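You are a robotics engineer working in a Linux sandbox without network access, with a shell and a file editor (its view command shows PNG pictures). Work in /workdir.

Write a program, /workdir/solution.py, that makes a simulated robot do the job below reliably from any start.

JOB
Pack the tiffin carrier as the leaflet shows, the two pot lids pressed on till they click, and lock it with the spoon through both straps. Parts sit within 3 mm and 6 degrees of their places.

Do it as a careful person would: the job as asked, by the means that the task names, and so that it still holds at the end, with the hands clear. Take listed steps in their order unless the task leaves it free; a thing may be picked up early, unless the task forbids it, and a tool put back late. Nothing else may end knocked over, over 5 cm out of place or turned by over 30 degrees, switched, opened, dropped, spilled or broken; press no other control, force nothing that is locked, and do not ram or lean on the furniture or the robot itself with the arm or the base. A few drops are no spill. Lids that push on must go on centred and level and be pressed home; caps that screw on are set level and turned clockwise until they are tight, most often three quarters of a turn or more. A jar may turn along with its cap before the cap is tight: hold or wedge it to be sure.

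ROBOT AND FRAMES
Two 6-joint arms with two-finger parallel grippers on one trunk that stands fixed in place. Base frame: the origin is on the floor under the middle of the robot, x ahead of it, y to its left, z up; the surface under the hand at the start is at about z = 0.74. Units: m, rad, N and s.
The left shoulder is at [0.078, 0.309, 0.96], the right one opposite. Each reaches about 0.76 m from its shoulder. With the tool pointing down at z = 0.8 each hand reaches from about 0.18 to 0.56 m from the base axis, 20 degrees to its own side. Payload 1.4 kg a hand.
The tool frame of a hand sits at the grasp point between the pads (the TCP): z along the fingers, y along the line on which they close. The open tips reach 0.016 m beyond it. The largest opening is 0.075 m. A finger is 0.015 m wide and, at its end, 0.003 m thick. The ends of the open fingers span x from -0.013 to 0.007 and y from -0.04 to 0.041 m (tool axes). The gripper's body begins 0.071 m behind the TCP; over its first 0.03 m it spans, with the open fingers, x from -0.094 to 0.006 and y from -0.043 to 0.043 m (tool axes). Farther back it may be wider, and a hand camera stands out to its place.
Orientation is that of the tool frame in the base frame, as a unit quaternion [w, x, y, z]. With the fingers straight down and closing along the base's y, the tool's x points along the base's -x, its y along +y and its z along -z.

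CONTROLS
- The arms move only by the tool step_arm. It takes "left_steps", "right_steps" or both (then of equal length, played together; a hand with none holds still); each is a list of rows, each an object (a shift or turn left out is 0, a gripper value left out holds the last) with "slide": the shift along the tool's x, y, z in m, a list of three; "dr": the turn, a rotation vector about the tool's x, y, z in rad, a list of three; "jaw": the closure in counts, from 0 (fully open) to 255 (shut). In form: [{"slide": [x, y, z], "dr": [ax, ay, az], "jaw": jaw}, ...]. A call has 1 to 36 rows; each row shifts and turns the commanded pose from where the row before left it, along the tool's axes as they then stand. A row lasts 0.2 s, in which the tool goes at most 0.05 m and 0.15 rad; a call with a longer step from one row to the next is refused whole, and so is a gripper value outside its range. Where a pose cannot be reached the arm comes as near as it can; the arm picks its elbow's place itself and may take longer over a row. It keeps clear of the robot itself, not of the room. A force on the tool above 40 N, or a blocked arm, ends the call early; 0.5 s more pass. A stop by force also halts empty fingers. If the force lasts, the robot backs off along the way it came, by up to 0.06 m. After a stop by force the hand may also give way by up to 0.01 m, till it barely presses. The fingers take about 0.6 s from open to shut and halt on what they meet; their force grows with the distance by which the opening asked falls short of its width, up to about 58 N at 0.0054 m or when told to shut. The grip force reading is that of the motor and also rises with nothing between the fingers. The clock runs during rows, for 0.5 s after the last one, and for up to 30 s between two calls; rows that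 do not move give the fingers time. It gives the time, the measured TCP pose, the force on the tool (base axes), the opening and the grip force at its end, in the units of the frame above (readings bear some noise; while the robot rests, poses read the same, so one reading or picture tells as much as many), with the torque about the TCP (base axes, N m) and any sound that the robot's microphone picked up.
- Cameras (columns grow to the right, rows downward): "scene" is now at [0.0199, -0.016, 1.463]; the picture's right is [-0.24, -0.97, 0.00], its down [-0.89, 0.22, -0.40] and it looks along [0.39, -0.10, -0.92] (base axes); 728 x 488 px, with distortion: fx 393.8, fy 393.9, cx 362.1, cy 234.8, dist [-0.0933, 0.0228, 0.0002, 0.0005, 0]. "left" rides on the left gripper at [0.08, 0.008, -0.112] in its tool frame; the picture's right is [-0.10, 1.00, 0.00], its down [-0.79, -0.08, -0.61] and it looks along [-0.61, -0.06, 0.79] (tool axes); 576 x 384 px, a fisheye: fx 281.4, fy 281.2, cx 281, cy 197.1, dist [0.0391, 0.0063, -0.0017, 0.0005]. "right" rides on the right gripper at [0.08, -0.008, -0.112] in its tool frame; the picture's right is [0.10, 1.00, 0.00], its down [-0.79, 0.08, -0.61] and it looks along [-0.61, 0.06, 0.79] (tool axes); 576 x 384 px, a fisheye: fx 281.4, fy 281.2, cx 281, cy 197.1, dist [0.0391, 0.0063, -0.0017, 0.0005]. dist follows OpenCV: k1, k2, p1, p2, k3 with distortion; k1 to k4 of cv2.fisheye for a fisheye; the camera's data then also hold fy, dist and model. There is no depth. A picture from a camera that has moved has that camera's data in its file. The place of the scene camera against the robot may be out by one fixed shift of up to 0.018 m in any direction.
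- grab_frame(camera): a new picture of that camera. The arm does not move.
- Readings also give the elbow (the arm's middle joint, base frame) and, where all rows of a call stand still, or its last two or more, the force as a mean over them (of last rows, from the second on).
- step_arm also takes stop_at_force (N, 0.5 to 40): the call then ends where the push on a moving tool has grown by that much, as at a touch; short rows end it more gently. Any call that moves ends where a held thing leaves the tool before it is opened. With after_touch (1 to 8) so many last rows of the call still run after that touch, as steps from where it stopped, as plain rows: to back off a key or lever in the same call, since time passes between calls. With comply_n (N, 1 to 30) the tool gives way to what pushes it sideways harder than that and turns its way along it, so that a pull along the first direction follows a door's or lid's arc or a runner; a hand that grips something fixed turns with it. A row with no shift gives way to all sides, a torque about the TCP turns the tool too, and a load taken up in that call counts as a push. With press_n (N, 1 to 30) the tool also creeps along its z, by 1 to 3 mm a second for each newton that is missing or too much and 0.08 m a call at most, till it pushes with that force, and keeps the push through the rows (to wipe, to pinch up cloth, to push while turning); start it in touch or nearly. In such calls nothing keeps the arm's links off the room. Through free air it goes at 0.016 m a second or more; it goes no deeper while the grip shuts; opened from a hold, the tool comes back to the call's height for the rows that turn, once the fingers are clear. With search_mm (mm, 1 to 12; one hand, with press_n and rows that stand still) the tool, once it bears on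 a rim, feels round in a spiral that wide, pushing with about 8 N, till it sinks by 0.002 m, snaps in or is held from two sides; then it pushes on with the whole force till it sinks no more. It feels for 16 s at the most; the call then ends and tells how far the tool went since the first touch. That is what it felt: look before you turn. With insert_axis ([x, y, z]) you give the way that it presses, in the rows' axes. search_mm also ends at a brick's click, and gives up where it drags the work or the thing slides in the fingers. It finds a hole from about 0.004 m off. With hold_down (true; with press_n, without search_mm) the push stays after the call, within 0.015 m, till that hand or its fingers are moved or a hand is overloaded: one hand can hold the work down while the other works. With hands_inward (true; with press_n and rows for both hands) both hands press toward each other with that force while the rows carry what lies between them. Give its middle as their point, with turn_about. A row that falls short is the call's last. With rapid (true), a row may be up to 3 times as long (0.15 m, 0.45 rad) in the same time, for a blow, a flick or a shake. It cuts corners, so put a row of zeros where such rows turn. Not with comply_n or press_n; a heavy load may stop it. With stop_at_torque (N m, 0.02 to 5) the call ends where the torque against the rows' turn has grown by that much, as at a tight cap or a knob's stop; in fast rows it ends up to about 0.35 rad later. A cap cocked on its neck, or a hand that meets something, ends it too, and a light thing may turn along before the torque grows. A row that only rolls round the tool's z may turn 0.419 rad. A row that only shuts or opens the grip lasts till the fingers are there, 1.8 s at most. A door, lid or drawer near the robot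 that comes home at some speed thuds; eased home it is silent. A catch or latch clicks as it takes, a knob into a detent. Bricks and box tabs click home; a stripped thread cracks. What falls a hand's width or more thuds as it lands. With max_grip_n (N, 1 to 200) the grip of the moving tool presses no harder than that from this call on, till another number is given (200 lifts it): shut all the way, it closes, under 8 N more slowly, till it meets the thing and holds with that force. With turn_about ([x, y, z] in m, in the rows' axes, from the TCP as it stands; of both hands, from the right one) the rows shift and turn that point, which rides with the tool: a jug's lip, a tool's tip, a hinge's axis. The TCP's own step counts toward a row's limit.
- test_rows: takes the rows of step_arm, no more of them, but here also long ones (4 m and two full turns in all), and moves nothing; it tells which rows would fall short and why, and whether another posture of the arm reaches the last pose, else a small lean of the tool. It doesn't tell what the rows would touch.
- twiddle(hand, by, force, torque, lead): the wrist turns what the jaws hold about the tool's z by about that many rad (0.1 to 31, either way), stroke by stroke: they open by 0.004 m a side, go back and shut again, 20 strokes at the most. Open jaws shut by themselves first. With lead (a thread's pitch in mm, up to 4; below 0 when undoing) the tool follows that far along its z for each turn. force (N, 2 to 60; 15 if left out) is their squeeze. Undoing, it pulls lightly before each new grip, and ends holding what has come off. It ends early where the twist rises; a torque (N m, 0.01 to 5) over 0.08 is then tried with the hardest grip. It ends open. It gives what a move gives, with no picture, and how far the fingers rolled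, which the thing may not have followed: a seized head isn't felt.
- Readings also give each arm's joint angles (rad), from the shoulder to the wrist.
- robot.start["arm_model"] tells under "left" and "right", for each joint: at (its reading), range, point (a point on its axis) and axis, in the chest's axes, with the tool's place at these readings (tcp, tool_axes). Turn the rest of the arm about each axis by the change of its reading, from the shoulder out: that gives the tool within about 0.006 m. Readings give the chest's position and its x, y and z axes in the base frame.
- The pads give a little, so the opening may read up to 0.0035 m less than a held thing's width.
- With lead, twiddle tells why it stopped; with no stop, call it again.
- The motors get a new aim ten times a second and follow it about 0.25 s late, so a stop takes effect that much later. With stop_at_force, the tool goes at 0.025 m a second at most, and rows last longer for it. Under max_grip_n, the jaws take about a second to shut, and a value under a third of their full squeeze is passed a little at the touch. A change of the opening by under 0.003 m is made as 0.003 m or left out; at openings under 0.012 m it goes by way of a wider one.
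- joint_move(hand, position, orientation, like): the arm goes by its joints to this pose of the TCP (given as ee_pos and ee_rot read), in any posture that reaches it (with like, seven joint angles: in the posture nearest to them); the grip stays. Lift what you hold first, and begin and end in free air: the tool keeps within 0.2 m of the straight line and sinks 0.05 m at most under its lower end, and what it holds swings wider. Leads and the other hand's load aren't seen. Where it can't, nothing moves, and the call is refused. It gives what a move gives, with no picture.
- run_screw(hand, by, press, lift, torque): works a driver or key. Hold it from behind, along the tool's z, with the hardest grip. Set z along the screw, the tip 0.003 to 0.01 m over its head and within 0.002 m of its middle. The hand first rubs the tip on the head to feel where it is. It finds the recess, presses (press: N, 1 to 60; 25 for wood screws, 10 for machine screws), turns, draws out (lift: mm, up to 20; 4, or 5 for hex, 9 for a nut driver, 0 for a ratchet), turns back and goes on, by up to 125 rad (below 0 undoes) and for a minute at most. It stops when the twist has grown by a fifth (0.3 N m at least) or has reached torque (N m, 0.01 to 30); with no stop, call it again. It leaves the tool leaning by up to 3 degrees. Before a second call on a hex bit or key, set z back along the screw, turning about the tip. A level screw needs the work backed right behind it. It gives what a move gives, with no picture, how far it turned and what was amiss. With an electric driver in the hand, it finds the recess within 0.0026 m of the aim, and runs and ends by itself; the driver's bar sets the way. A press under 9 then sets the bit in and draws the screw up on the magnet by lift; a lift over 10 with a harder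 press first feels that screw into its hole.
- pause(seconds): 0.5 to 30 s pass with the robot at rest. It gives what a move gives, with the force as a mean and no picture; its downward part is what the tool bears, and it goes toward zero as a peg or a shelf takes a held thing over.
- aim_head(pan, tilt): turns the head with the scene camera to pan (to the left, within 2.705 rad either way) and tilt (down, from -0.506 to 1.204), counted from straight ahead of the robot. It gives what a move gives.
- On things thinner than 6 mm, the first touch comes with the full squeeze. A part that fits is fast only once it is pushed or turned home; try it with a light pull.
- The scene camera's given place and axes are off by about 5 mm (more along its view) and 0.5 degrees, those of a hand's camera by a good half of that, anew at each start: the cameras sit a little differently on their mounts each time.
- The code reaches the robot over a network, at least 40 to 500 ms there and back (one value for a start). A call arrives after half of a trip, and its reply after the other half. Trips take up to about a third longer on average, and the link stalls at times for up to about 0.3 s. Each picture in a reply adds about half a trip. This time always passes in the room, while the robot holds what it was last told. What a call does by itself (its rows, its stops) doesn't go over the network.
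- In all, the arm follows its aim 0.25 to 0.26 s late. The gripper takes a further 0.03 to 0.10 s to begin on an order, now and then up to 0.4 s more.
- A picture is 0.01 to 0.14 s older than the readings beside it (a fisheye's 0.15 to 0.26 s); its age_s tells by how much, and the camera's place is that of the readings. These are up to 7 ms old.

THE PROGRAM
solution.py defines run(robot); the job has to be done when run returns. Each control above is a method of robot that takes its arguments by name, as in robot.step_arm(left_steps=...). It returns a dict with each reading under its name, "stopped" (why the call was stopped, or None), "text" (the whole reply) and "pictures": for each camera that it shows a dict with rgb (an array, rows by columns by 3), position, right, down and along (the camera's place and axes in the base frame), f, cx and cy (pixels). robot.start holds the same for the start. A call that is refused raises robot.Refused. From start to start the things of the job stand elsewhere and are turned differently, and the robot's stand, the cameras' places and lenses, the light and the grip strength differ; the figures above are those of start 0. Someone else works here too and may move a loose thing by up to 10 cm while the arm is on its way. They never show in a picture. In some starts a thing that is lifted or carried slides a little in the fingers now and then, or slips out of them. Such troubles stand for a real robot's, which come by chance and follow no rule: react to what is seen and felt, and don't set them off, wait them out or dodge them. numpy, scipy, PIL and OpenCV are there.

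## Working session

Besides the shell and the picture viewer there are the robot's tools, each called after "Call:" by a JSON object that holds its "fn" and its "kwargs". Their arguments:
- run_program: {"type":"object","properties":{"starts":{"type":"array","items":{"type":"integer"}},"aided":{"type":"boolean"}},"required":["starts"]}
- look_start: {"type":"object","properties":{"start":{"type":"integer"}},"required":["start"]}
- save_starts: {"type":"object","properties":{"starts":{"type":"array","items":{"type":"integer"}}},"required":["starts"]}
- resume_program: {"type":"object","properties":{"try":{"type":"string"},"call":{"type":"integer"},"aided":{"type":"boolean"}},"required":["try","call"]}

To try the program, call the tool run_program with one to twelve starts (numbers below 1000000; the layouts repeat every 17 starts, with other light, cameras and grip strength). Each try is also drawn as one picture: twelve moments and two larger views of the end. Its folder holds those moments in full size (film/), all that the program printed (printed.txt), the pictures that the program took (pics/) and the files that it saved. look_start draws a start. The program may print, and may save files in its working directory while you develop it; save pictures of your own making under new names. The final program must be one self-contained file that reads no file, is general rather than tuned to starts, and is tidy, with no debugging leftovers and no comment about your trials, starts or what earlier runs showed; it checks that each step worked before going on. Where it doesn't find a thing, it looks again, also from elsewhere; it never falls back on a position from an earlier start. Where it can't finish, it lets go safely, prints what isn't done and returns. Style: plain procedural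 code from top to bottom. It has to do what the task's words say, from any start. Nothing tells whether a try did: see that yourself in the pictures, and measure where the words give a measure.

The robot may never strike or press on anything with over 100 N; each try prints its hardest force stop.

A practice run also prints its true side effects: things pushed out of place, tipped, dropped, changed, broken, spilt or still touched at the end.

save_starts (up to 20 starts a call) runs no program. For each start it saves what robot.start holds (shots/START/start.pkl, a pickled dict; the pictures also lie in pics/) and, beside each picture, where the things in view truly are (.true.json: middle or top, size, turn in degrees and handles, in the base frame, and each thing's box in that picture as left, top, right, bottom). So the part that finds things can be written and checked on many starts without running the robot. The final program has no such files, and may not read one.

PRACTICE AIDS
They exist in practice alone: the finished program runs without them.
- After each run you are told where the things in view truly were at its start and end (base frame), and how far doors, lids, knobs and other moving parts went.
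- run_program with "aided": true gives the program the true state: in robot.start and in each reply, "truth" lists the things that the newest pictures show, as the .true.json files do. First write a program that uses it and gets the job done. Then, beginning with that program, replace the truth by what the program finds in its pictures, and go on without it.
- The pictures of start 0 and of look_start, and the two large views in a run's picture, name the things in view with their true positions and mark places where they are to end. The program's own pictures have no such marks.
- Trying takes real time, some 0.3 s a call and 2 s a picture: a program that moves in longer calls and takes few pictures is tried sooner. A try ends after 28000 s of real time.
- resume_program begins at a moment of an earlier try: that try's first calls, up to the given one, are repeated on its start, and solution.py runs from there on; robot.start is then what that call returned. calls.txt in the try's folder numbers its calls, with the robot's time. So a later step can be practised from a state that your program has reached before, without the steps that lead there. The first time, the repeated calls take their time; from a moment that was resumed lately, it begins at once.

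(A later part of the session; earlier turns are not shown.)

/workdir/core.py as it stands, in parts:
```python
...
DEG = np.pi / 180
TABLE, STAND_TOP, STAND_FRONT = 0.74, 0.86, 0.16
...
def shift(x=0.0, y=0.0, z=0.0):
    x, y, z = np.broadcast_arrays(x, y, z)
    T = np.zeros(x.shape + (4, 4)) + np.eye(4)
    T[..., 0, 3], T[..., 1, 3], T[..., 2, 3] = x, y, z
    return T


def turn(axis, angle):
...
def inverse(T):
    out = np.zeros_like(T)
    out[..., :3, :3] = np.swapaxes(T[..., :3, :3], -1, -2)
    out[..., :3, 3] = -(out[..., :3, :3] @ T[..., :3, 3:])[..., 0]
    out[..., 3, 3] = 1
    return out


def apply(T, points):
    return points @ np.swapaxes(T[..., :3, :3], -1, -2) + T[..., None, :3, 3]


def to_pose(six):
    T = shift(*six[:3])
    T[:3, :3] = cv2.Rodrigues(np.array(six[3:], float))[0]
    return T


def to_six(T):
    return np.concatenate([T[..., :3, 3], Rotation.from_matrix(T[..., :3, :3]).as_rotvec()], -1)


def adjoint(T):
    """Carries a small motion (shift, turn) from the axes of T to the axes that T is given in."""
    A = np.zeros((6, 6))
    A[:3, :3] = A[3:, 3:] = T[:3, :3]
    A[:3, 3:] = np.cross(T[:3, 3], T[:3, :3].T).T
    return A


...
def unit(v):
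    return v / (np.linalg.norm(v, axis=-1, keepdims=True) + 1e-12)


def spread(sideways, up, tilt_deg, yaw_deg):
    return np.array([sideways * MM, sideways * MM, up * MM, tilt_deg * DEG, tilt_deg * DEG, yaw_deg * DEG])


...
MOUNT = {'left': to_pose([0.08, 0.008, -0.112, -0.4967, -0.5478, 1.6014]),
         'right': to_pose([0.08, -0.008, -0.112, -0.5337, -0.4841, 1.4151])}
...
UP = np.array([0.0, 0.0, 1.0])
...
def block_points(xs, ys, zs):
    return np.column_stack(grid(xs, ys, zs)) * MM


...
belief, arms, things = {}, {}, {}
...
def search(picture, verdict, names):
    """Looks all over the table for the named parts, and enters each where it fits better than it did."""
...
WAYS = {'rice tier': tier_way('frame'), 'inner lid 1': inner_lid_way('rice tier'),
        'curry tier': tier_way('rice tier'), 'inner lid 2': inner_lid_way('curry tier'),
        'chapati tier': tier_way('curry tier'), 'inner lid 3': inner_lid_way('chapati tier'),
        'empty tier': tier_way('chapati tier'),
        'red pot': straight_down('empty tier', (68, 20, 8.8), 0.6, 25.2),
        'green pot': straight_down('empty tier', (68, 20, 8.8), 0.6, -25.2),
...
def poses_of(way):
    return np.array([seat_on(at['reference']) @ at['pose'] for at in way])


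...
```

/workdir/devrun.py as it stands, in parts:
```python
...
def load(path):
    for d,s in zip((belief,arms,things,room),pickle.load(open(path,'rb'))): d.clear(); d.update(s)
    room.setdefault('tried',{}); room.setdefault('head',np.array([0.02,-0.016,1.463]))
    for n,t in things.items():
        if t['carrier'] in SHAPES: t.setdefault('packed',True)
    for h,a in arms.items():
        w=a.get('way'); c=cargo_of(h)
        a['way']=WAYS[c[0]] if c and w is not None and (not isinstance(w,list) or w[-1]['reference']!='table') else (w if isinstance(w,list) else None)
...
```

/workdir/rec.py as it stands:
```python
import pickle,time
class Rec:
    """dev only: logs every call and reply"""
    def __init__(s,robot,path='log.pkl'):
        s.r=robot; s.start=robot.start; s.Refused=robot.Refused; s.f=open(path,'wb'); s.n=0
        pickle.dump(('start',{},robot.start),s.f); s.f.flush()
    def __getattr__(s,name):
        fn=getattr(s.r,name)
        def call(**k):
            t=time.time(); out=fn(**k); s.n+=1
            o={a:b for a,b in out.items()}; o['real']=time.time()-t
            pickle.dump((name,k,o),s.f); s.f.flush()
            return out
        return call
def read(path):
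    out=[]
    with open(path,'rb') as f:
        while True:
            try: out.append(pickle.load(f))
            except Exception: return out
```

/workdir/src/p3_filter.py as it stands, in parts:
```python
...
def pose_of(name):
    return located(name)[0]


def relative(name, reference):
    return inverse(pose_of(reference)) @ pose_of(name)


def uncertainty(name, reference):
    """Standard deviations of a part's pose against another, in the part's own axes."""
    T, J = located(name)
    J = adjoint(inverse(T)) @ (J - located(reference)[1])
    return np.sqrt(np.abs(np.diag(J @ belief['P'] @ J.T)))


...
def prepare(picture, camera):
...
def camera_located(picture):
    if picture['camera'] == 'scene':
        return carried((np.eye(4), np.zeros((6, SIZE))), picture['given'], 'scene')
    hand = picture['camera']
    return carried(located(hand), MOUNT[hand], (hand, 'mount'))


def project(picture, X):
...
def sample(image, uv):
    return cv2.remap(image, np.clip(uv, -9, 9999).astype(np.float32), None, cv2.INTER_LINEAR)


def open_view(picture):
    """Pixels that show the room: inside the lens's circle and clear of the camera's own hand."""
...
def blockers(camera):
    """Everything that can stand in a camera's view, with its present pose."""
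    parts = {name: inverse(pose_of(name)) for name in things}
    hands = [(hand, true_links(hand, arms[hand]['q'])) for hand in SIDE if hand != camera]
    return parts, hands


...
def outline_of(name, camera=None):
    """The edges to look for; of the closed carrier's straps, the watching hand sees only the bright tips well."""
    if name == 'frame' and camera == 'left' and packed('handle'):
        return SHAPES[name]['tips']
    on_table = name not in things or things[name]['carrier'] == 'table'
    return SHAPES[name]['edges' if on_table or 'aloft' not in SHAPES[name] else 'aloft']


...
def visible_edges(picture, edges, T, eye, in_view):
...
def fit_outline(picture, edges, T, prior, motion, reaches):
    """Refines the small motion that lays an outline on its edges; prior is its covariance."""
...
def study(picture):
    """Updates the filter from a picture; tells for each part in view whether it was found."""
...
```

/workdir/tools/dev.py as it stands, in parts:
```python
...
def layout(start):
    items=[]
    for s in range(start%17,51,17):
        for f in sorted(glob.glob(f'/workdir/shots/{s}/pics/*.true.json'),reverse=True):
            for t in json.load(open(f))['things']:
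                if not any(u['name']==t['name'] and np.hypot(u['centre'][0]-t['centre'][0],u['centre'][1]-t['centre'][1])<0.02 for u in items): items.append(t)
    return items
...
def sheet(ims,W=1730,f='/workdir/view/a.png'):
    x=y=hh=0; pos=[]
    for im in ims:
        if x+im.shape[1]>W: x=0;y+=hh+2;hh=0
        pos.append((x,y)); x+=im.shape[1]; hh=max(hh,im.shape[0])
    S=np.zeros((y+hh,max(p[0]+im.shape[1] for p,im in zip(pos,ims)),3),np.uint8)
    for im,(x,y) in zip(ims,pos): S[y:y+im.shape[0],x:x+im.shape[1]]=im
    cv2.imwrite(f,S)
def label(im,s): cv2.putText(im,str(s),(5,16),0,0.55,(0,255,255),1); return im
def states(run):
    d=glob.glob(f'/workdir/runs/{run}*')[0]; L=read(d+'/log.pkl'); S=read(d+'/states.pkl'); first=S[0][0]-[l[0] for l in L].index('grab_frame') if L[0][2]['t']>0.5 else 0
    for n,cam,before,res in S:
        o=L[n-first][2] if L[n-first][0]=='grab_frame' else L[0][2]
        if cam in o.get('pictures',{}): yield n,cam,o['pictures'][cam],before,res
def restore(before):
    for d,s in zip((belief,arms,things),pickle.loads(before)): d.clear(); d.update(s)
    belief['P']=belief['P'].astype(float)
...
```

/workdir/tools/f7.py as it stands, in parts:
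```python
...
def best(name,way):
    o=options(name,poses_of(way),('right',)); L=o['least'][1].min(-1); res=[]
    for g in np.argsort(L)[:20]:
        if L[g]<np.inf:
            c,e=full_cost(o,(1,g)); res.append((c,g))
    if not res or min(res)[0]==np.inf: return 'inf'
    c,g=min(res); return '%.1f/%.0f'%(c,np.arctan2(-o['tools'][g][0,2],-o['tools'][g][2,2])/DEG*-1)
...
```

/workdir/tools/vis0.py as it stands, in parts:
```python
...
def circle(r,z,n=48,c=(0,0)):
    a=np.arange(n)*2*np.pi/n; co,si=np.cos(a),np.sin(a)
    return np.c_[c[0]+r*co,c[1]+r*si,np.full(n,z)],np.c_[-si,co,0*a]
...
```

```bash
cd /workdir/tools; export OMP_NUM_THREADS=1; cat > s40.py <<'E'
from dev import *
import sys
d='/workdir/runs/'+sys.argv[1]
for c in sys.argv[2:]:
    b,a,t,r=pickle.load(open(f'{d}/ck_{c}.pkl','rb'))
    for D,s in zip((belief,arms,things,room),(b,a,t,r)): D.clear(); D.update(s)
    print(c)
    for n in ('frame','empty tier','red pot','green pot','red lid','green lid'):
        print(n,(pose_of(n)[:3,3]*1e3).round(1),(to_six(relative(n,'empty tier'))*np.r_[[1e3]*3,[57.3]*3]).round(1),(uncertainty(n,'empty tier')*np.r_[[1e3]*3,[57.3]*3]).round(1))
E
python s40.py 029_start116 650 888; sed -n 903,1160p ../runs/029_start116/trace.txt | grep -v "^   [mp]\[" | cut -c1-150
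```

```text
650
frame [ 385.1 -119.2  739.9] [   0.5    3.2 -140.4    0.3    0.4    1.2] [0.2 0.2 0.1 0.1 0.1 0.1]
empty tier [ 384.  -117.   880.3] [-0.  0.  0.  0.  0.  0.] [0. 0. 0. 0. 0. 0.]
red pot [ 402.2 -136.1  889.7] [ 0.5 26.3  9.6  0.5  0.1  0.2] [0.1 0.1 0.1 0.3 0.3 1.5]
green pot [368.  -99.5 887.1] [ -1.  -23.8   6.6   0.4   0.2   0. ] [0.2 0.5 0.8 0.5 0.5 1.5]
red lid [188.6 -61.1 739.5] [  99.1 -176.5 -142.1    0.1   -0.4  135.2] [0.3 0.4 0.3 0.1 0.1 0.2]
green lid [235.6  16.1 739.3] [  11.4 -198.1 -142.2    0.3   -0.3  135.1] [0.4 0.3 0.4 0.1 0.1 0.2]
888
frame [ 388.3 -117.7  740.1] [   0.7    3.  -140.2    0.3    0.3    1.2] [0.1 0.1 0.1 0.  0.  0. ]
empty tier [ 387.4 -114.9  880.3] [-0.  0.  0.  0.  0.  0.] [0. 0. 0. 0. 0. 0.]
red pot [ 406.5 -133.   889.8] [ 0.5 26.2  9.6  0.6  0.   0.1] [0.1 0.1 0.1 0.3 0.3 1.3]
green pot [369.5 -97.5 889.7] [ -0.7 -25.    9.3   0.8  -0.4   0.1] [0.1 0.2 0.1 0.3 0.2 1.4]
red lid [ 406.6 -132.2  907.5] [-0.  25.7 27.3 -0.  -1.   0.4] [0.1 0.1 0.1 0.2 0.2 1.6]
green lid [370.4 -98.  904.8] [ -0.9 -24.1  24.3   0.9  -0.4   0.2] [0.1 0.4 0.8 0.6 0.6 1.9]
===== green lid right 1.2 lean 0 [ 0.  0. 19.] green pot [367.1 -98.9]
  in hand [ 2.3 -0.   1.3  0.7 -1.1  0.1] 0.0446
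  aligned[719] green lid @green 0,66: [-0.3 -1.4 0.2 -0.2 -0.8 0.0] +-[0.5 0.2 0.8 0.7 0.8]
  step[721] green lid @green 0,30: [0.4 -1.3 1.1 0.5 -0.2 -0.0] +-[0.5 0.2 0.8 0.6 0.7]
  aligned[724] green lid @green 0,30: [-0.1 0.1 0.3 0.1 -0.5 -0.0] +-[0.5 0.2 0.7 0.5 0.6]
 == checkpoint green_lid_hover at call 724
  step[726] green lid @green 0,19: [0.1 0.6 4.5 0.3 -0.5 -0.0] +-[0.5 0.2 0.7 0.5 0.7]
  step[728] green lid @green 0,19: [-0.5 0.9 3.9 0.4 -1.1 -0.0] +-[0.5 0.2 0.7 0.5 0.6]
  BLOCKED[728] green lid @green 0,19: [-0.5 0.9 3.9 0.4 -1.1 -0.0] +-[0.5 0.2 0.7 0.5 0.6]
  aligned[734] green lid @green 0,30: [1.3 -0.4 0.5 -0.1 -0.4 0.0] +-[0.5 0.2 0.7 0.6 0.6]
 == checkpoint green_lid_hover at call 734
  step[736] green lid @green 1,19: [0.1 0.2 4.5 -0.2 -0.4 0.0] +-[0.5 0.2 0.7 0.5 0.6]
  step[738] green lid @green 1,19: [-0.3 0.1 4.5 -0.2 -0.8 0.0] +-[0.5 0.2 0.7 0.5 0.7]
  BLOCKED[738] green lid @green 1,19: [-0.3 0.1 4.5 -0.2 -0.8 0.0] +-[0.5 0.2 0.7 0.5 0.7]
  aligned[743] green lid @green 0,30: [-1.0 0.0 -0.1 -0.1 0.0 -0.0] +-[0.5 0.2 0.8 0.5 0.7]
 == checkpoint green_lid_hover at call 743
  step[745] green lid @green -1,19: [1.2 0.5 4.9 -0.3 -0.6 0.0] +-[0.5 0.2 0.7 0.5 0.7]
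  step[747] green lid @green -1,19: [0.5 0.4 4.5 -0.3 -1.2 0.0] +-[0.5 0.2 0.7 0.5 0.7]
  BLOCKED[747] green lid @green -1,19: [0.5 0.4 4.5 -0.3 -1.2 0.0] +-[0.5 0.2 0.7 0.5 0.7]
  aligned[755] green lid @green 0,30: [-0.0 1.1 0.7 0.0 -0.3 -0.0] +-[0.4 0.2 0.7 0.6 0.6]
 == checkpoint green_lid_hover at call 755
  step[757] green lid @green 0,19: [-0.7 0.1 4.3 -0.6 -0.6 0.0] +-[0.5 0.2 0.7 0.6 0.7]
  step[759] green lid @green 0,19: [-1.0 0.1 4.4 -1.0 -0.2 0.0] +-[0.5 0.2 0.7 0.6 0.7]
  BLOCKED[759] green lid @green 0,19: [-1.0 0.1 4.4 -1.0 -0.2 0.0] +-[0.5 0.2 0.7 0.6 0.7]
  aligned[769] green lid @green 0,30: [0.1 -2.1 -0.0 -0.3 -0.6 0.0] +-[0.4 0.2 0.7 0.6 0.6]
 == checkpoint green_lid_hover at call 769
  step[771] green lid @green 0,19: [0.7 0.0 4.7 -0.2 0.4 -0.0] +-[0.4 0.2 0.7 0.6 0.7]
  step[773] green lid @green 0,19: [-0.4 0.3 4.1 -0.3 -0.1 0.0] +-[0.4 0.2 0.7 0.6 0.6]
  BLOCKED[773] green lid @green 0,19: [-0.4 0.3 4.1 -0.3 -0.1 0.0] +-[0.4 0.2 0.7 0.6 0.6]
  aligned[777] green lid @green 0,30: [2.4 -0.8 -0.1 0.3 0.3 0.0] +-[0.5 0.2 0.8 0.6 0.6]
 == checkpoint green_lid_hover at call 777
  step[779] green lid @green 3,19: [0.1 0.4 4.0 -0.0 -0.0 0.0] +-[0.5 0.2 0.7 0.6 0.6]
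  step[781] green lid @green 3,19: [-0.2 0.2 4.0 -0.1 -0.2 0.0] +-[0.5 0.2 0.7 0.6 0.7]
  BLOCKED[781] green lid @green 3,19: [-0.2 0.2 4.0 -0.1 -0.2 0.0] +-[0.5 0.2 0.7 0.6 0.7]
  aligned[786] green lid @green 0,30: [-2.1 -0.3 -0.3 0.4 -0.3 -0.0] +-[0.5 0.2 0.8 0.6 0.6]
 == checkpoint green_lid_hover at call 786
  step[788] green lid @green -3,19: [1.2 0.5 4.2 -0.1 -0.6 0.0] +-[0.5 0.2 0.7 0.6 0.6]
  step[790] green lid @green -3,19: [1.8 1.1 4.1 0.0 -0.1 -0.0] +-[0.5 0.2 0.7 0.6 0.7]
  BLOCKED[790] green lid @green -3,19: [1.8 1.1 4.1 0.0 -0.1 -0.0] +-[0.5 0.2 0.7 0.6 0.7]
  aligned[795] green lid @green 0,30: [-1.9 1.5 0.1 0.0 -0.1 -0.0] +-[0.4 0.2 0.8 0.6 0.6]
 == checkpoint green_lid_hover at call 795
  step[797] green lid @green -2,19: [3.4 1.6 6.2 0.1 -1.2 -0.0] +-[0.4 0.2 0.7 0.6 0.6]
  step[799] green lid @green -2,19: [4.5 2.3 4.8 -0.4 -1.5 0.0] +-[0.4 0.2 0.7 0.6 0.6]
  BLOCKED[799] green lid @green -2,19: [4.5 2.3 4.8 -0.4 -1.5 0.0] +-[0.4 0.2 0.7 0.6 0.6]
  aligned[804] green lid @green 0,30: [1.7 1.8 -0.2 -0.4 0.0 -0.0] +-[0.4 0.2 0.7 0.6 0.6]
 == checkpoint green_lid_hover at call 804
  step[806] green lid @green 2,19: [1.5 0.9 7.1 -0.4 -0.7 0.0] +-[0.4 0.2 0.7 0.6 0.6]
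  step[808] green lid @green 2,19: [1.3 0.2 4.8 -0.2 -0.1 0.0] +-[0.4 0.2 0.7 0.6 0.6]
  BLOCKED[808] green lid @green 2,19: [1.3 0.2 4.8 -0.2 -0.1 0.0] +-[0.4 0.2 0.7 0.6 0.6]
  aligned[826] green lid @green 0,30: [3.8 -1.6 0.8 0.7 -0.5 -0.0] +-[0.4 0.2 0.7 0.6 0.6]
 == checkpoint green_lid_hover at call 826
  step[828] green lid @green 2,19: [2.1 1.6 10.4 0.0 1.1 0.0] +-[0.4 0.2 0.7 0.6 0.6]
  step[830] green lid @green 2,19: [1.6 -1.0 10.8 -0.0 0.4 -0.0] +-[0.4 0.2 0.7 0.6 0.6]
  BLOCKED[830] green lid @green 2,19: [1.6 -1.0 10.8 -0.0 0.4 -0.0] +-[0.4 0.2 0.7 0.6 0.6]
Mishap: the green lid cannot be lined up.
  aligned[846] green lid @table 370,60: [-0.3 1.6 -2.0 0.5 -0.5 -0.0] +-[0.7 0.6 0.7 0.6 0.5]
 == checkpoint green_lid_hover at call 846
  step[848] green lid @table 370,0: [-1.6 -0.8 -0.8 -0.2 0.3 -0.0] +-[0.7 0.5 0.6 0.5 0.4]
  left[851] green lid @table 370,0: [-1.9 -0.5 -0.7 -0.2 0.3 -0.0] +-[0.7 0.5 1.0 0.7 0.6]
  left[853] green lid @table 370,0: [-2.0 -0.5 -0.5 -0.3 0.3 -0.0] +-[0.6 0.5 0.8 0.6 0.5]
 == checkpoint errand at call 855
===== green lid right 1.1 lean 0 [ 0.  0. 19.] green pot [369.4 -98. ]
  in hand [ 0.4  0.2 -2.3  0.2  0.7 -0.2] 0.0444
  aligned[873] green lid @green 0,66: [0.4 -1.9 2.3 0.4 -0.1 -0.0] +-[0.5 0.2 0.8 0.7 0.7]
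  step[875] green lid @green 0,30: [0.9 0.5 0.5 0.4 -0.3 -0.0] +-[0.5 0.2 0.7 0.5 0.6]
  aligned[877] green lid @green 0,30: [0.6 -0.4 1.1 0.5 -0.3 -0.0] +-[0.5 0.2 0.7 0.5 0.6]
 == checkpoint green_lid_hover at call 877
  step[879] green lid @green 0,19: [-0.3 0.6 -1.4 -0.1 -1.5 0.0] +-[0.5 0.2 0.7 0.6 0.6]
  press 8[880] green lid @green 0,19: [-1.1 0.3 -0.9 -0.1 -1.2 0.0] +-[0.7 0.6 0.8 0.6 0.7]
  press 14[881] green lid @green 0,19: [-1.3 0.3 -1.2 -0.2 -1.1 0.0] +-[0.8 0.8 0.9 0.6 0.7]
  press 19[882] green lid @green 0,19: [-1.4 0.1 -2.0 -0.4 -1.1 0.0] +-[0.9 0.9 1.0 0.6 0.7]
  left[886] green lid @green 0,19: [-0.1 1.2 -3.8 -0.0 -0.1 0.0] +-[0.2 0.5 1.0 0.7 0.7]
  left[888] green lid @green 0,19: [-0.2 1.2 -4.0 0.1 0.0 0.0] +-[0.1 0.4 0.8 0.6 0.6]
 == checkpoint errand at call 888
===== top lid right 0.1 lean 16 [-2.5  0.  27.2] empty tier [ 388.1 -115.9]
```

```bash
cd /workdir/tools; sed -n 1,200p dev.py | cut -c1-220 | head -90; cat s38.py; cat ov.py
```

```text
import sys,json,pickle,time,glob
sys.path.insert(0,'/workdir')
import numpy as np, cv2
import core as C
from core import *
from rec import read
np.set_printoptions(precision=2,suppress=True,linewidth=170)
NAMES={'tiffin frame':'frame','green chutney pot':'green pot','red pickle pot':'red pot','carrying handle':'handle','locking spoon':'spoon','green pot lid':'green lid','red pot lid':'red lid'}
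def truth_list(items):
    out={};n=0
    for t in items:
        name=NAMES.get(t['name'],t['name'])
        if name=='inner lid': n+=1; name=f'inner lid {n}'
        if name in SHAPES and 'centre' in t:
            out[name]=shift(t['centre'][0],t['centre'][1],t['foot_top_z'][0]-TABLE)@turn('z',t['yaw']*DEG)
    return out
def layout(start):
    items=[]
    for s in range(start%17,51,17):
        for f in sorted(glob.glob(f'/workdir/shots/{s}/pics/*.true.json'),reverse=True):
            for t in json.load(open(f))['things']:
                if not any(u['name']==t['name'] and np.hypot(u['centre'][0]-t['centre'][0],u['centre'][1]-t['centre'][1])<0.02 for u in items): items.append(t)
    return items
def set_arms(o):
    for h in SIDE:
        q=np.delete(o[h+'_joint angles'],2)
        T=shift(*o[h+'_ee_pos']); w,x,y,z=o[h+'_ee_rot']; T[:3,:3]=Rotation.from_quat([x,y,z,w]).as_matrix()
        if h in arms and 'q' in arms[h] and belief: loosen_play(h,q-arms[h]['q'])
        arms.setdefault(h,dict(load=np.zeros(3),load_at=np.zeros(3)))
        arms[h].update(q=q,width=o[h+'_gripper_width'])
def draw(pic,verdict,scale=2,allthings=False):
    im=cv2.resize((255*(pic['rgb'][:,:,::-1]/255.)**0.7).astype(np.uint8),None,fx=scale,fy=scale,interpolation=cv2.INTER_CUBIC)
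    for name,f in verdict.items():
        uv=project(pic,apply(f['pose'],f['edges'][:,:3]))
        for p,h in zip(uv,f['hits']):
            col=((0,255,0) if h>0.5 else (0,0,255)) if f.get('good',True) else ((255,255,0) if h>0.5 else (255,0,255))
            cv2.circle(im,tuple(((p+0.5)*scale*16-8).round().astype(int)),16,col,-1,cv2.LINE_AA,4)
    if 'clear' in pic:
        m=cv2.resize(pic['clear'],None,fx=scale,fy=scale,interpolation=cv2.INTER_NEAREST); cs,_=cv2.findContours(m,cv2.RETR_LIST,cv2.CHAIN_APPROX_SIMPLE); cv2.drawContours(im,cs,-1,(0,160,255),1)
    return im if pic['camera']=='scene' else im[::-1,::-1].copy()
def sheet(ims,W=1730,f='/workdir/view/a.png'):
    x=y=hh=0; pos=[]
    for im in ims:
        if x+im.shape[1]>W: x=0;y+=hh+2;hh=0
        pos.append((x,y)); x+=im.shape[1]; hh=max(hh,im.shape[0])
    S=np.zeros((y+hh,max(p[0]+im.shape[1] for p,im in zip(pos,ims)),3),np.uint8)
    for im,(x,y) in zip(ims,pos): S[y:y+im.shape[0],x:x+im.shape[1]]=im
    cv2.imwrite(f,S)
def label(im,s): cv2.putText(im,str(s),(5,16),0,0.55,(0,255,255),1); return im
def states(run):
    d=glob.glob(f'/workdir/runs/{run}*')[0]; L=read(d+'/log.pkl'); S=read(d+'/states.pkl'); first=S[0][0]-[l[0] for l in L].index('grab_frame') if L[0][2]['t']>0.5 else 0
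    for n,cam,before,res in S:
        o=L[n-first][2] if L[n-first][0]=='grab_frame' else L[0][2]
        if cam in o.get('pictures',{}): yield n,cam,o['pictures'][cam],before,res
def restore(before):
    for d,s in zip((belief,arms,things),pickle.loads(before)): d.clear(); d.update(s)
    belief['P']=belief['P'].astype(float)
room.update(ground=TABLE,wall=-2,clutter=np.zeros((0,4)))
def survey_pictures(run):
    L=read(glob.glob(f'/workdir/runs/{run}*')[0]+'/log.pkl')
    for n,k,o in L:
        if n!='grab_frame' or 'left_joint angles' in o: set_arms(o)
        if n=='grab_frame': yield prepare(o['pictures'][k['camera']],k['camera'])
from dev import *
# s38.py run name calls: raw crops round a part
run,name=sys.argv[1:3]; want=[int(a) for a in sys.argv[3:]]; ims=[]
for n,cam,pic,before,res in states(run):
    if n in want:
        restore(before); p=prepare(pic,cam); uv=project(p,apply(inverse(camera_located(p)[0])@pose_of(name),np.array([[0,0,0.015]])))[0].round().astype(int)
        im=cv2.copyMakeBorder(p['rgb'][:,:,::-1],80,80,80,80,cv2.BORDER_CONSTANT)[uv[1]+10:uv[1]+150,uv[0]+10:uv[0]+150]
        im=cv2.resize((255*(im/255.)**0.6).astype(np.uint8),None,fx=3,fy=3,interpolation=cv2.INTER_CUBIC)
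        ims.append(label(im[::-1,::-1].copy() if cam!='scene' else im,n))
sheet(ims)
from dev import *
# ov.py run[_start] calls... : sheet of overlays
run=glob.glob(f'/workdir/runs/{sys.argv[1]}*')[0]; ims=[]; sc=1.0
for a in sys.argv[2:]:
    if a.startswith('x'): sc=float(a[1:]); continue
    for f in sorted(glob.glob(f'{run}/ov/{int(a):04d}*.jpg')): ims.append(cv2.resize(cv2.imread(f),None,fx=sc,fy=sc,interpolation=cv2.INTER_AREA))
sheet(ims)
```

```bash
cd /workdir/tools; export OMP_NUM_THREADS=1; cat > s41.py <<'E'
from dev import *
# s41.py run name calls: zoomed crops with the fit's samples
run,name=sys.argv[1:3]; want=[int(a) for a in sys.argv[3:]]; ims=[]; K=4; H=70
for n,cam,pic,before,res in states(run):
    if n in want:
        restore(before); p=prepare(pic,cam); v=C.study(p)
        if name not in v: continue
        f=v[name]; c=project(p,apply(f['pose'],np.array([[0,0,0.012]])))[0].round().astype(int)
        im=cv2.copyMakeBorder(p['rgb'][:,:,::-1],H,H,H,H,cv2.BORDER_CONSTANT)[c[1]:c[1]+2*H,c[0]:c[0]+2*H]
        im=cv2.resize((255*(im/255.)**0.6).astype(np.uint8),None,fx=K,fy=K,interpolation=cv2.INTER_CUBIC)
        uv=project(p,apply(f['pose'],f['edges'][:,:3]))-c+H
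        for q,h in zip(uv,f['hits']): cv2.circle(im,tuple(((q+0.5)*K*16-8).round().astype(int)),22,(255,255,0) if h>0.5 else (255,0,255),-1,cv2.LINE_AA,4)
        ref=things[name]['carrier']; ref='empty tier' if ref!='table' else ref
        r=relative(name,ref)[:3,3]*1e3
        ims.append(label(im[::-1,::-1].copy() if cam!='scene' else im,f"{n} {things[name]['carrier']} {r.round(1)} {f['share']:.2f}"))
sheet(ims)
E
sed -n 784,826p ../runs/029_start116/trace.txt | cut -c1-140 | grep -v " m\["; python s41.py 029_start116 "green pot" 630 636 639 642 644 646 648 719 724
```

```text
===== green pot right 0.9 lean 0 [ 0.  0. 31.] empty tier [ 366.6 -100.7]
   p[621] right empr:0.73/4 frae:0.99/2
   p[623] right frae:0.99/1
   p[625] right frae:0.99/1
   p[627] right frae:0.98/1 gret:0.66/0
   p[630] right empr:0.61/2 frae:0.94/0 gret:0.57/1
  in hand [ 0.8  0.5 -0.7  1.   0.7  0.2] 0.0386
   p[632] right empr:0.93/5 frae:0.95/3 gret:0.63/1
   p[634] right empr:0.97/4 frae:0.95/5 gret:0.59/0 redt!:0.00/0
  aligned[634] green pot @empty 1,68: [0.8 0.1 -0.6 0.3 -0.4 -0.0] +-[1.0 0.3 1.1 1.0 0.9]
   p[636] right empr:1.00/3 frae:0.97/2 redt:0.47/7 gret:0.97/1
  step[636] green pot @empty 1,20: [0.8 -0.4 1.9 0.2 -1.0 -0.0] +-[0.7 0.3 0.9 0.5 0.6]
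   p[639] right empr:0.95/0 frae:0.95/0 redt:0.52/3 gret:0.92/1
   p[643] right empr:0.96/1 frae:0.97/1 redt:0.68/1 gret:0.96/0
  aligned[643] green pot @empty 1,20: [0.1 0.7 0.2 0.8 0.1 0.0] +-[0.6 0.2 0.8 0.4 0.6]
 == checkpoint green_pot_hover at call 643
   p[645] right empr:1.00/3 frae:0.94/1 redt!:0.38/0 gret:0.70/1
  step[645] green pot @empty 1,9: [-1.7 1.6 -2.0 -0.1 -0.3 0.0] +-[0.7 0.3 0.8 0.5 0.6]
   p[648] right empr:0.89/2 frae:0.94/1 redt:0.53/2 gret:0.91/1
  left[648] green pot @empty 1,9: [-2.0 1.2 -2.6 0.3 0.3 0.0] +-[0.3 0.6 1.0 0.6 0.6]
   p[650] right empr:0.98/2 frae:0.96/2 redt:0.95/1 gret:0.87/3
  left[650] green pot @empty 1,9: [-1.9 0.8 -2.2 0.4 0.2 0.0] +-[0.2 0.5 0.8 0.5 0.5]
 == checkpoint errand at call 650
   p[651] scene empr:0.92/0 frae:0.90/1 redt:1.00/1 gret:0.82/0
```

View /workdir/view/a.png

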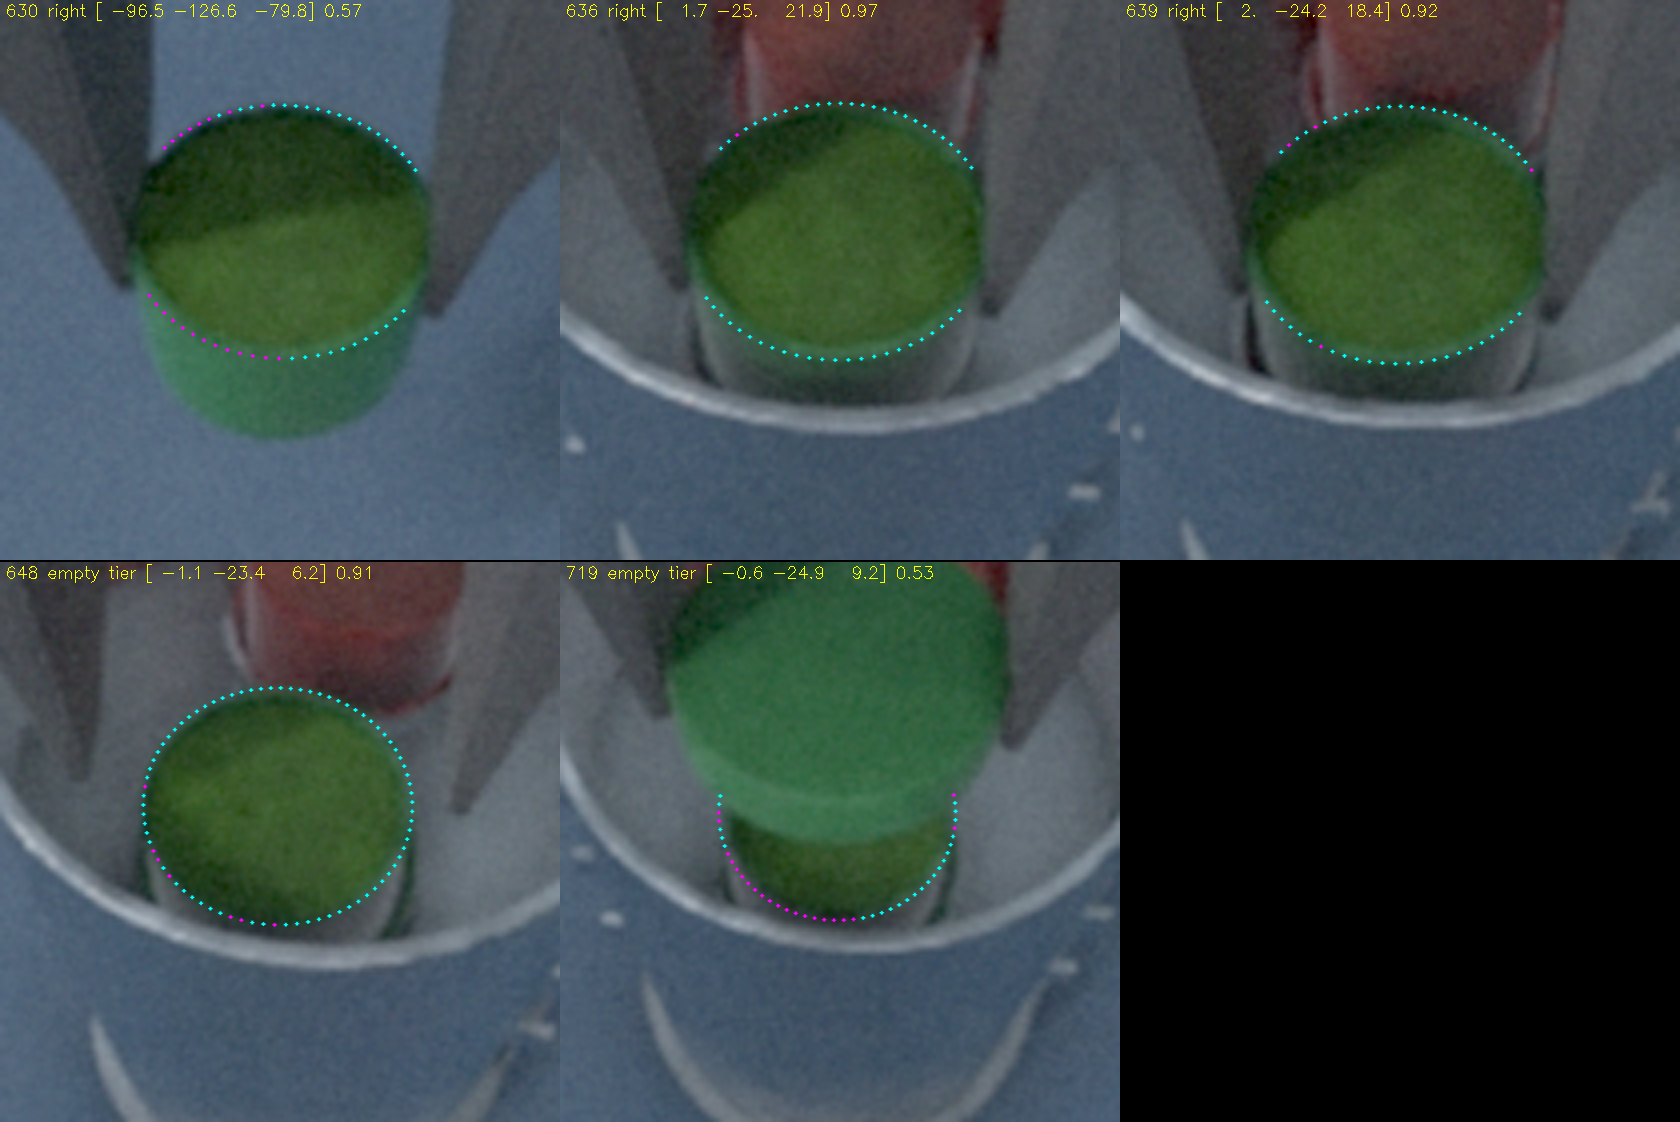

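```bash
cd /workdir/tools; export OMP_NUM_THREADS=1; cat > s42.py <<'E'
from dev import *
# collect close pictures of pots/lids whose height is known (on the table, or just gripped there)
out=[]
for d in sorted(glob.glob('/workdir/runs/029_*')):
    run=d.split('/')[-1]; prev={}
    for n,cam,pic,before,res in states(run):
        if cam=='scene': continue
        b,a,t=pickle.loads(before)
        for name in ('red lid','green lid','red pot','green pot'):
            if name not in t: continue
            c=t[name]['carrier']; first=c==cam and prev.get(name)=='table'; prev[name]=c
            if name in res and res[name][1] and (c=='table' or first) and np.linalg.norm(res[name][0][:3,3])<0.19:
                restore(before); p=prepare(pic,cam); eye0=camera_located(p)[0]
                out.append((run,n,cam,name,first,pic,before))
    print(run,len(out),flush=True)
pickle.dump(out,open('/tmp/cups.pkl','wb'))
E
python s42.py; ls -la /tmp/cups.pkl
```

```text
029_start102 57
029_start103 83
029_start104 111
029_start105 147
029_start106 202
029_start107 236
029_start108 293
029_start109 321
029_start114 351
029_start116 385
029_start117 405
029_start118 435
-rw-r--r-- 1 agent agent 283722412 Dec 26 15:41 /tmp/cups.pkl
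```

```bash
cd /workdir/tools; export OMP_NUM_THREADS=1; cat > s43.py <<'E'
from dev import *
import collections
D=pickle.load(open('/tmp/cups.pkl','rb')); R=collections.defaultdict(list)
for run,n,cam,name,first,pic,before in D:
    restore(before); p=prepare(pic,cam); p['clear']=open_view(p); T=pose_of(name); iv=blockers(cam)
    eye=camera_located(p)[0]; Tc=inverse(eye)@T
    sig=spread(6,8,0.3,0.01); prior=adjoint(Tc)@np.diag(sig**2)@adjoint(Tc).T
    seen=visible_edges(p,outline_of(name),Tc,eye,iv)
    if len(seen)<14: continue
    f=fit_outline(p,seen,Tc,prior,np.zeros(6),(3,2,2,1.5))
    d=to_six(inverse(T)@eye@to_pose(f['motion'])@Tc)*1e3
    R[name,first].append((d[2],(T[2,3]-TABLE)*1e3,f['share'],np.linalg.norm(Tc[:3,3])*1e3,int(run[-3:])))
for k,v in sorted(R.items()):
    v=np.array(v); print(k,len(v),'dz median %.2f sd %.2f'%(np.median(v[:,0]+v[:,1]),np.std(v[:,0]+v[:,1])),'z0 %.2f'%np.median(v[:,1]),'by run',np.array([np.median((v[:,0]+v[:,1])[v[:,4]==r]) for r in np.unique(v[:,4])]).round(1))
E
python s43.py
```

```text
('green lid', False) 119 dz median -0.39 sd 0.76 z0 -0.57 by run [-0.2 -0.4 -0.  -0.6 -0.1 -0.4 -1.1 -0.  -0.5 -0.7 -1.2  0.4]
('green lid', True) 13 dz median -0.85 sd 0.45 z0 -0.64 by run [ 0.4 -0.7 -0.4 -0.9 -0.5 -1.2 -1.1 -0.9 -0.9 -1.5 -1.2]
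('green pot', False) 79 dz median -1.02 sd 0.68 z0 -0.69 by run [-0.7 -1.1 -0.7 -1.1 -1.1 -0.2 -1.5 -0.8 -0.4 -1.2 -0.8 -0.2]
('green pot', True) 23 dz median -0.52 sd 0.70 z0 -0.37 by run [-0.8 -0.2 -0.9 -0.2 -0.5 -0.3 -1.1 -0.5  0.  -1.  -0.8  0.5]
('red lid', False) 85 dz median -0.44 sd 0.88 z0 -0.64 by run [ 0.1 -0.4 -0.3 -0.1 -0.5 -0.1 -0.9  0.3 -0.5  0.   0.8]
('red lid', True) 15 dz median -0.35 sd 3.20 z0 -0.63 by run [ -4.2 -10.3  -1.5  -0.4  -0.1   0.2  -0.5   2.8  -0.3  -0.2   0.3]
('red pot', False) 77 dz median -0.49 sd 0.79 z0 -0.46 by run [-0.3 -1.3 -0.  -0.3 -0.6 -0.5 -0.9 -0.1  0.2 -0.2 -0.6 -0.6]
('red pot', True) 24 dz median -0.24 sd 0.75 z0 -0.39 by run [-0.1 -0.7 -0.5 -1.3  0.6 -0.4 -1.5  0.2 -0.1  0.1 -0.1  0. ]
```

```bash
cd /workdir/tools; export OMP_NUM_THREADS=1; rm /tmp/cups.pkl; cat > s44.py <<'E'
from dev import *
import re,collections
# the estimated miss of each part when it rests at its last stop (still in hand), in the tool's level axes
R=collections.defaultdict(list)
for d in sorted(glob.glob('/workdir/runs/02[89]_*')):
    T=open(d+'/trace.txt').read(); S=read(d+'/states.pkl'); calls=np.array([s[0] for s in S])
    L=re.findall(r'(step|left)\[(\d+)\] (.*?) @(.....)',T)
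    for a,b in zip(L,L[1:]):
        if a[0]=='step' and b[0]=='left' and a[3]!='table':
            name=a[2]; i=np.searchsorted(calls,int(a[1]),side='right')-1
            b_,a_,t_=pickle.loads(S[i][2]); restore(S[i][2])
            if name not in S[i][3] or S[i][1]!='right' or name=='spoon': continue
            m=re.search(r'step\[%s\] [^:]*: \[([^\]]*)\]'%a[1],T); v=np.array(m.group(1).split(),float)
            G=poses_of([WAYS[name][-1]])[0]; w=G[:3,:3]@v[:3]
            eye=(pose_of('right')@MOUNT['right'])[:3,3]-pose_of(name)[:3,3]; u=unit(eye*(1,1,0)); 
            R[name.split()[-1] if 'inner' not in name and 'top' not in name and 'rice' not in name else name[:5]].append((w@u,w@np.cross(UP,u),w[2],np.degrees(np.arctan2(eye[2],np.hypot(*eye[:2]))),(u@G[:3,1])*(1 if 'red' in name else -1)))
for k,v in R.items():
    v=np.array(v); print(k,len(v),'toward cam, across, z, elev, outer: mean',v.mean(0).round(2),'sd',v.std(0).round(2))
E
python s44.py
```

```text
rice  24 toward cam, across, z, elev, outer: mean [-1.43  0.26  0.61 44.74 -0.01] sd [0.68 0.38 0.41 2.42 0.16]
inner 69 toward cam, across, z, elev, outer: mean [-0.32 -0.01  0.3  52.34  0.2 ] sd [ 0.45  0.76  0.57 12.44  0.96]
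tier 69 toward cam, across, z, elev, outer: mean [-0.23  0.04  0.35 47.04  0.13] sd [1.03 0.53 0.96 3.27 0.27]
pot 46 toward cam, across, z, elev, outer: mean [-0.72  0.08 -0.7  63.06  0.99] sd [0.49 0.72 0.95 4.01 0.01]
lid 46 toward cam, across, z, elev, outer: mean [-0.42  0.02 -0.77 65.51  0.94] sd [0.52 0.66 1.22 9.51 0.29]
top l 23 toward cam, across, z, elev, outer: mean [ 0.11  0.18  0.91 45.7   0.26] sd [1.13 0.28 0.68 1.27 0.05]
handle 23 toward cam, across, z, elev, outer: mean [-0.12  0.22  0.87 48.93  0.03] sd [0.67 0.84 1.3  2.79 0.12]
```

```bash
cd /workdir; ls view pics | head -40
```

```text
pics:

view:
005_start12.pkl
005_start29.pkl
a.png
b.png
cal12.pkl
cam4.pkl
m0.png
m12.png
m6.png
mounts.pkl
```

```bash
cd /workdir/tools; export OMP_NUM_THREADS=1; cat > s45.py <<'E'
from dev import *
ims=[]
for d in sorted(glob.glob('/workdir/runs/029_*'))[:12]:
    run=d.split('/')[-1]; st=int(run.split('start')[1]); L=[t for t in layout(st) if 'leaflet' in t['name']]
    if not L: print(run,'none'); continue
    t=L[0]; print(run,st%17,t['centre'],t['size'],t['yaw'])
    F=shift(*t['centre'])@turn('z',t['yaw']*DEG); w,_,h=t['size']
    u,v=np.meshgrid(np.linspace(-w/2,w/2,560),np.linspace(h/2,-h/2,int(560*h/w))); P=apply(F,np.stack([u,0*u,v],-1).reshape(-1,3)); best=(0,None)
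    cs=apply(F,block_points((-w*450,w*450),(0,),(-h*450,h*450)))
    for k,(n,cam,pic,before,res) in enumerate(states(run)):
        if cam=='scene' or k%2: continue
        restore(before); p=dict(pic,camera=cam); eye=inverse(camera_located(p)[0]); uv=project(p,apply(eye,cs))
        if (uv>0).all() and (uv<(576,384)).all():
            p['clear']=open_view(p)
            a=cv2.contourArea(cv2.convexHull(uv.astype(np.float32)))*sample(p['clear'],project(p,apply(eye,P[::97]))[None]).mean()**4
            if a>best[0]: best=(a,sample(p['rgb'],project(p,apply(eye,P)).reshape(*u.shape,2)))
    if best[1] is not None: ims.append(label(cv2.normalize(best[1][:,:,::-1].copy(),None,0,255,cv2.NORM_MINMAX),run))
    if len(ims)>=6: break
sheet(ims)
E
time python s45.py
```

```text
029_start102 0 [0.688, -0.125, 0.873] [0.42, 0.193, 0.265] -92.0
029_start103 none
029_start104 none
029_start105 none
029_start106 none
029_start107 none
029_start108 none
029_start109 none
029_start114 12 [0.7, -0.223, 0.873] [0.42, 0.193, 0.265] -95.0
029_start116 none
029_start117 none
029_start118 none
real	0m3.174s
user	0m1.311s
sys	0m0.878s
```

```bash
cd /workdir/tools; export OMP_NUM_THREADS=1; cat > s45.py <<'E'
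from dev import *
ims=[]
for d in sorted(glob.glob('/workdir/runs/029_*'))[:12]:
    run=d.split('/')[-1]
    F=shift(0.70,-0.1,0.88)@turn('z',-90*DEG); w,h=0.66,0.27
    u,v=np.meshgrid(np.linspace(-w/2,w/2,570),np.linspace(h/2,-h/2,int(570*h/w))); P=apply(F,np.stack([u,0*u,v],-1).reshape(-1,3)); best=(0,None)
    for k,(n,cam,pic,before,res) in enumerate(states(run)):
        if cam=='scene' or k%2: continue
        restore(before); p=dict(pic,camera=cam); eye=inverse(camera_located(p)[0]); X=apply(eye,P[::211])
        p['clear']=open_view(p)
        a=(sample(p['clear'],project(p,X)[None])*(X[:,2]>0)).mean()**3/np.linalg.norm(X,axis=1).mean()
        if a>best[0]: best=(a,sample(p['rgb'],project(p,apply(eye,P)).reshape(*u.shape,2)))
    if best[1] is not None: ims.append(label(cv2.normalize(best[1][:,:,::-1].copy(),None,0,255,cv2.NORM_MINMAX),run))
sheet(ims)
E
time python s45.py
```

```text
real	0m24.850s
user	0m13.788s
sys	0m6.094s
```

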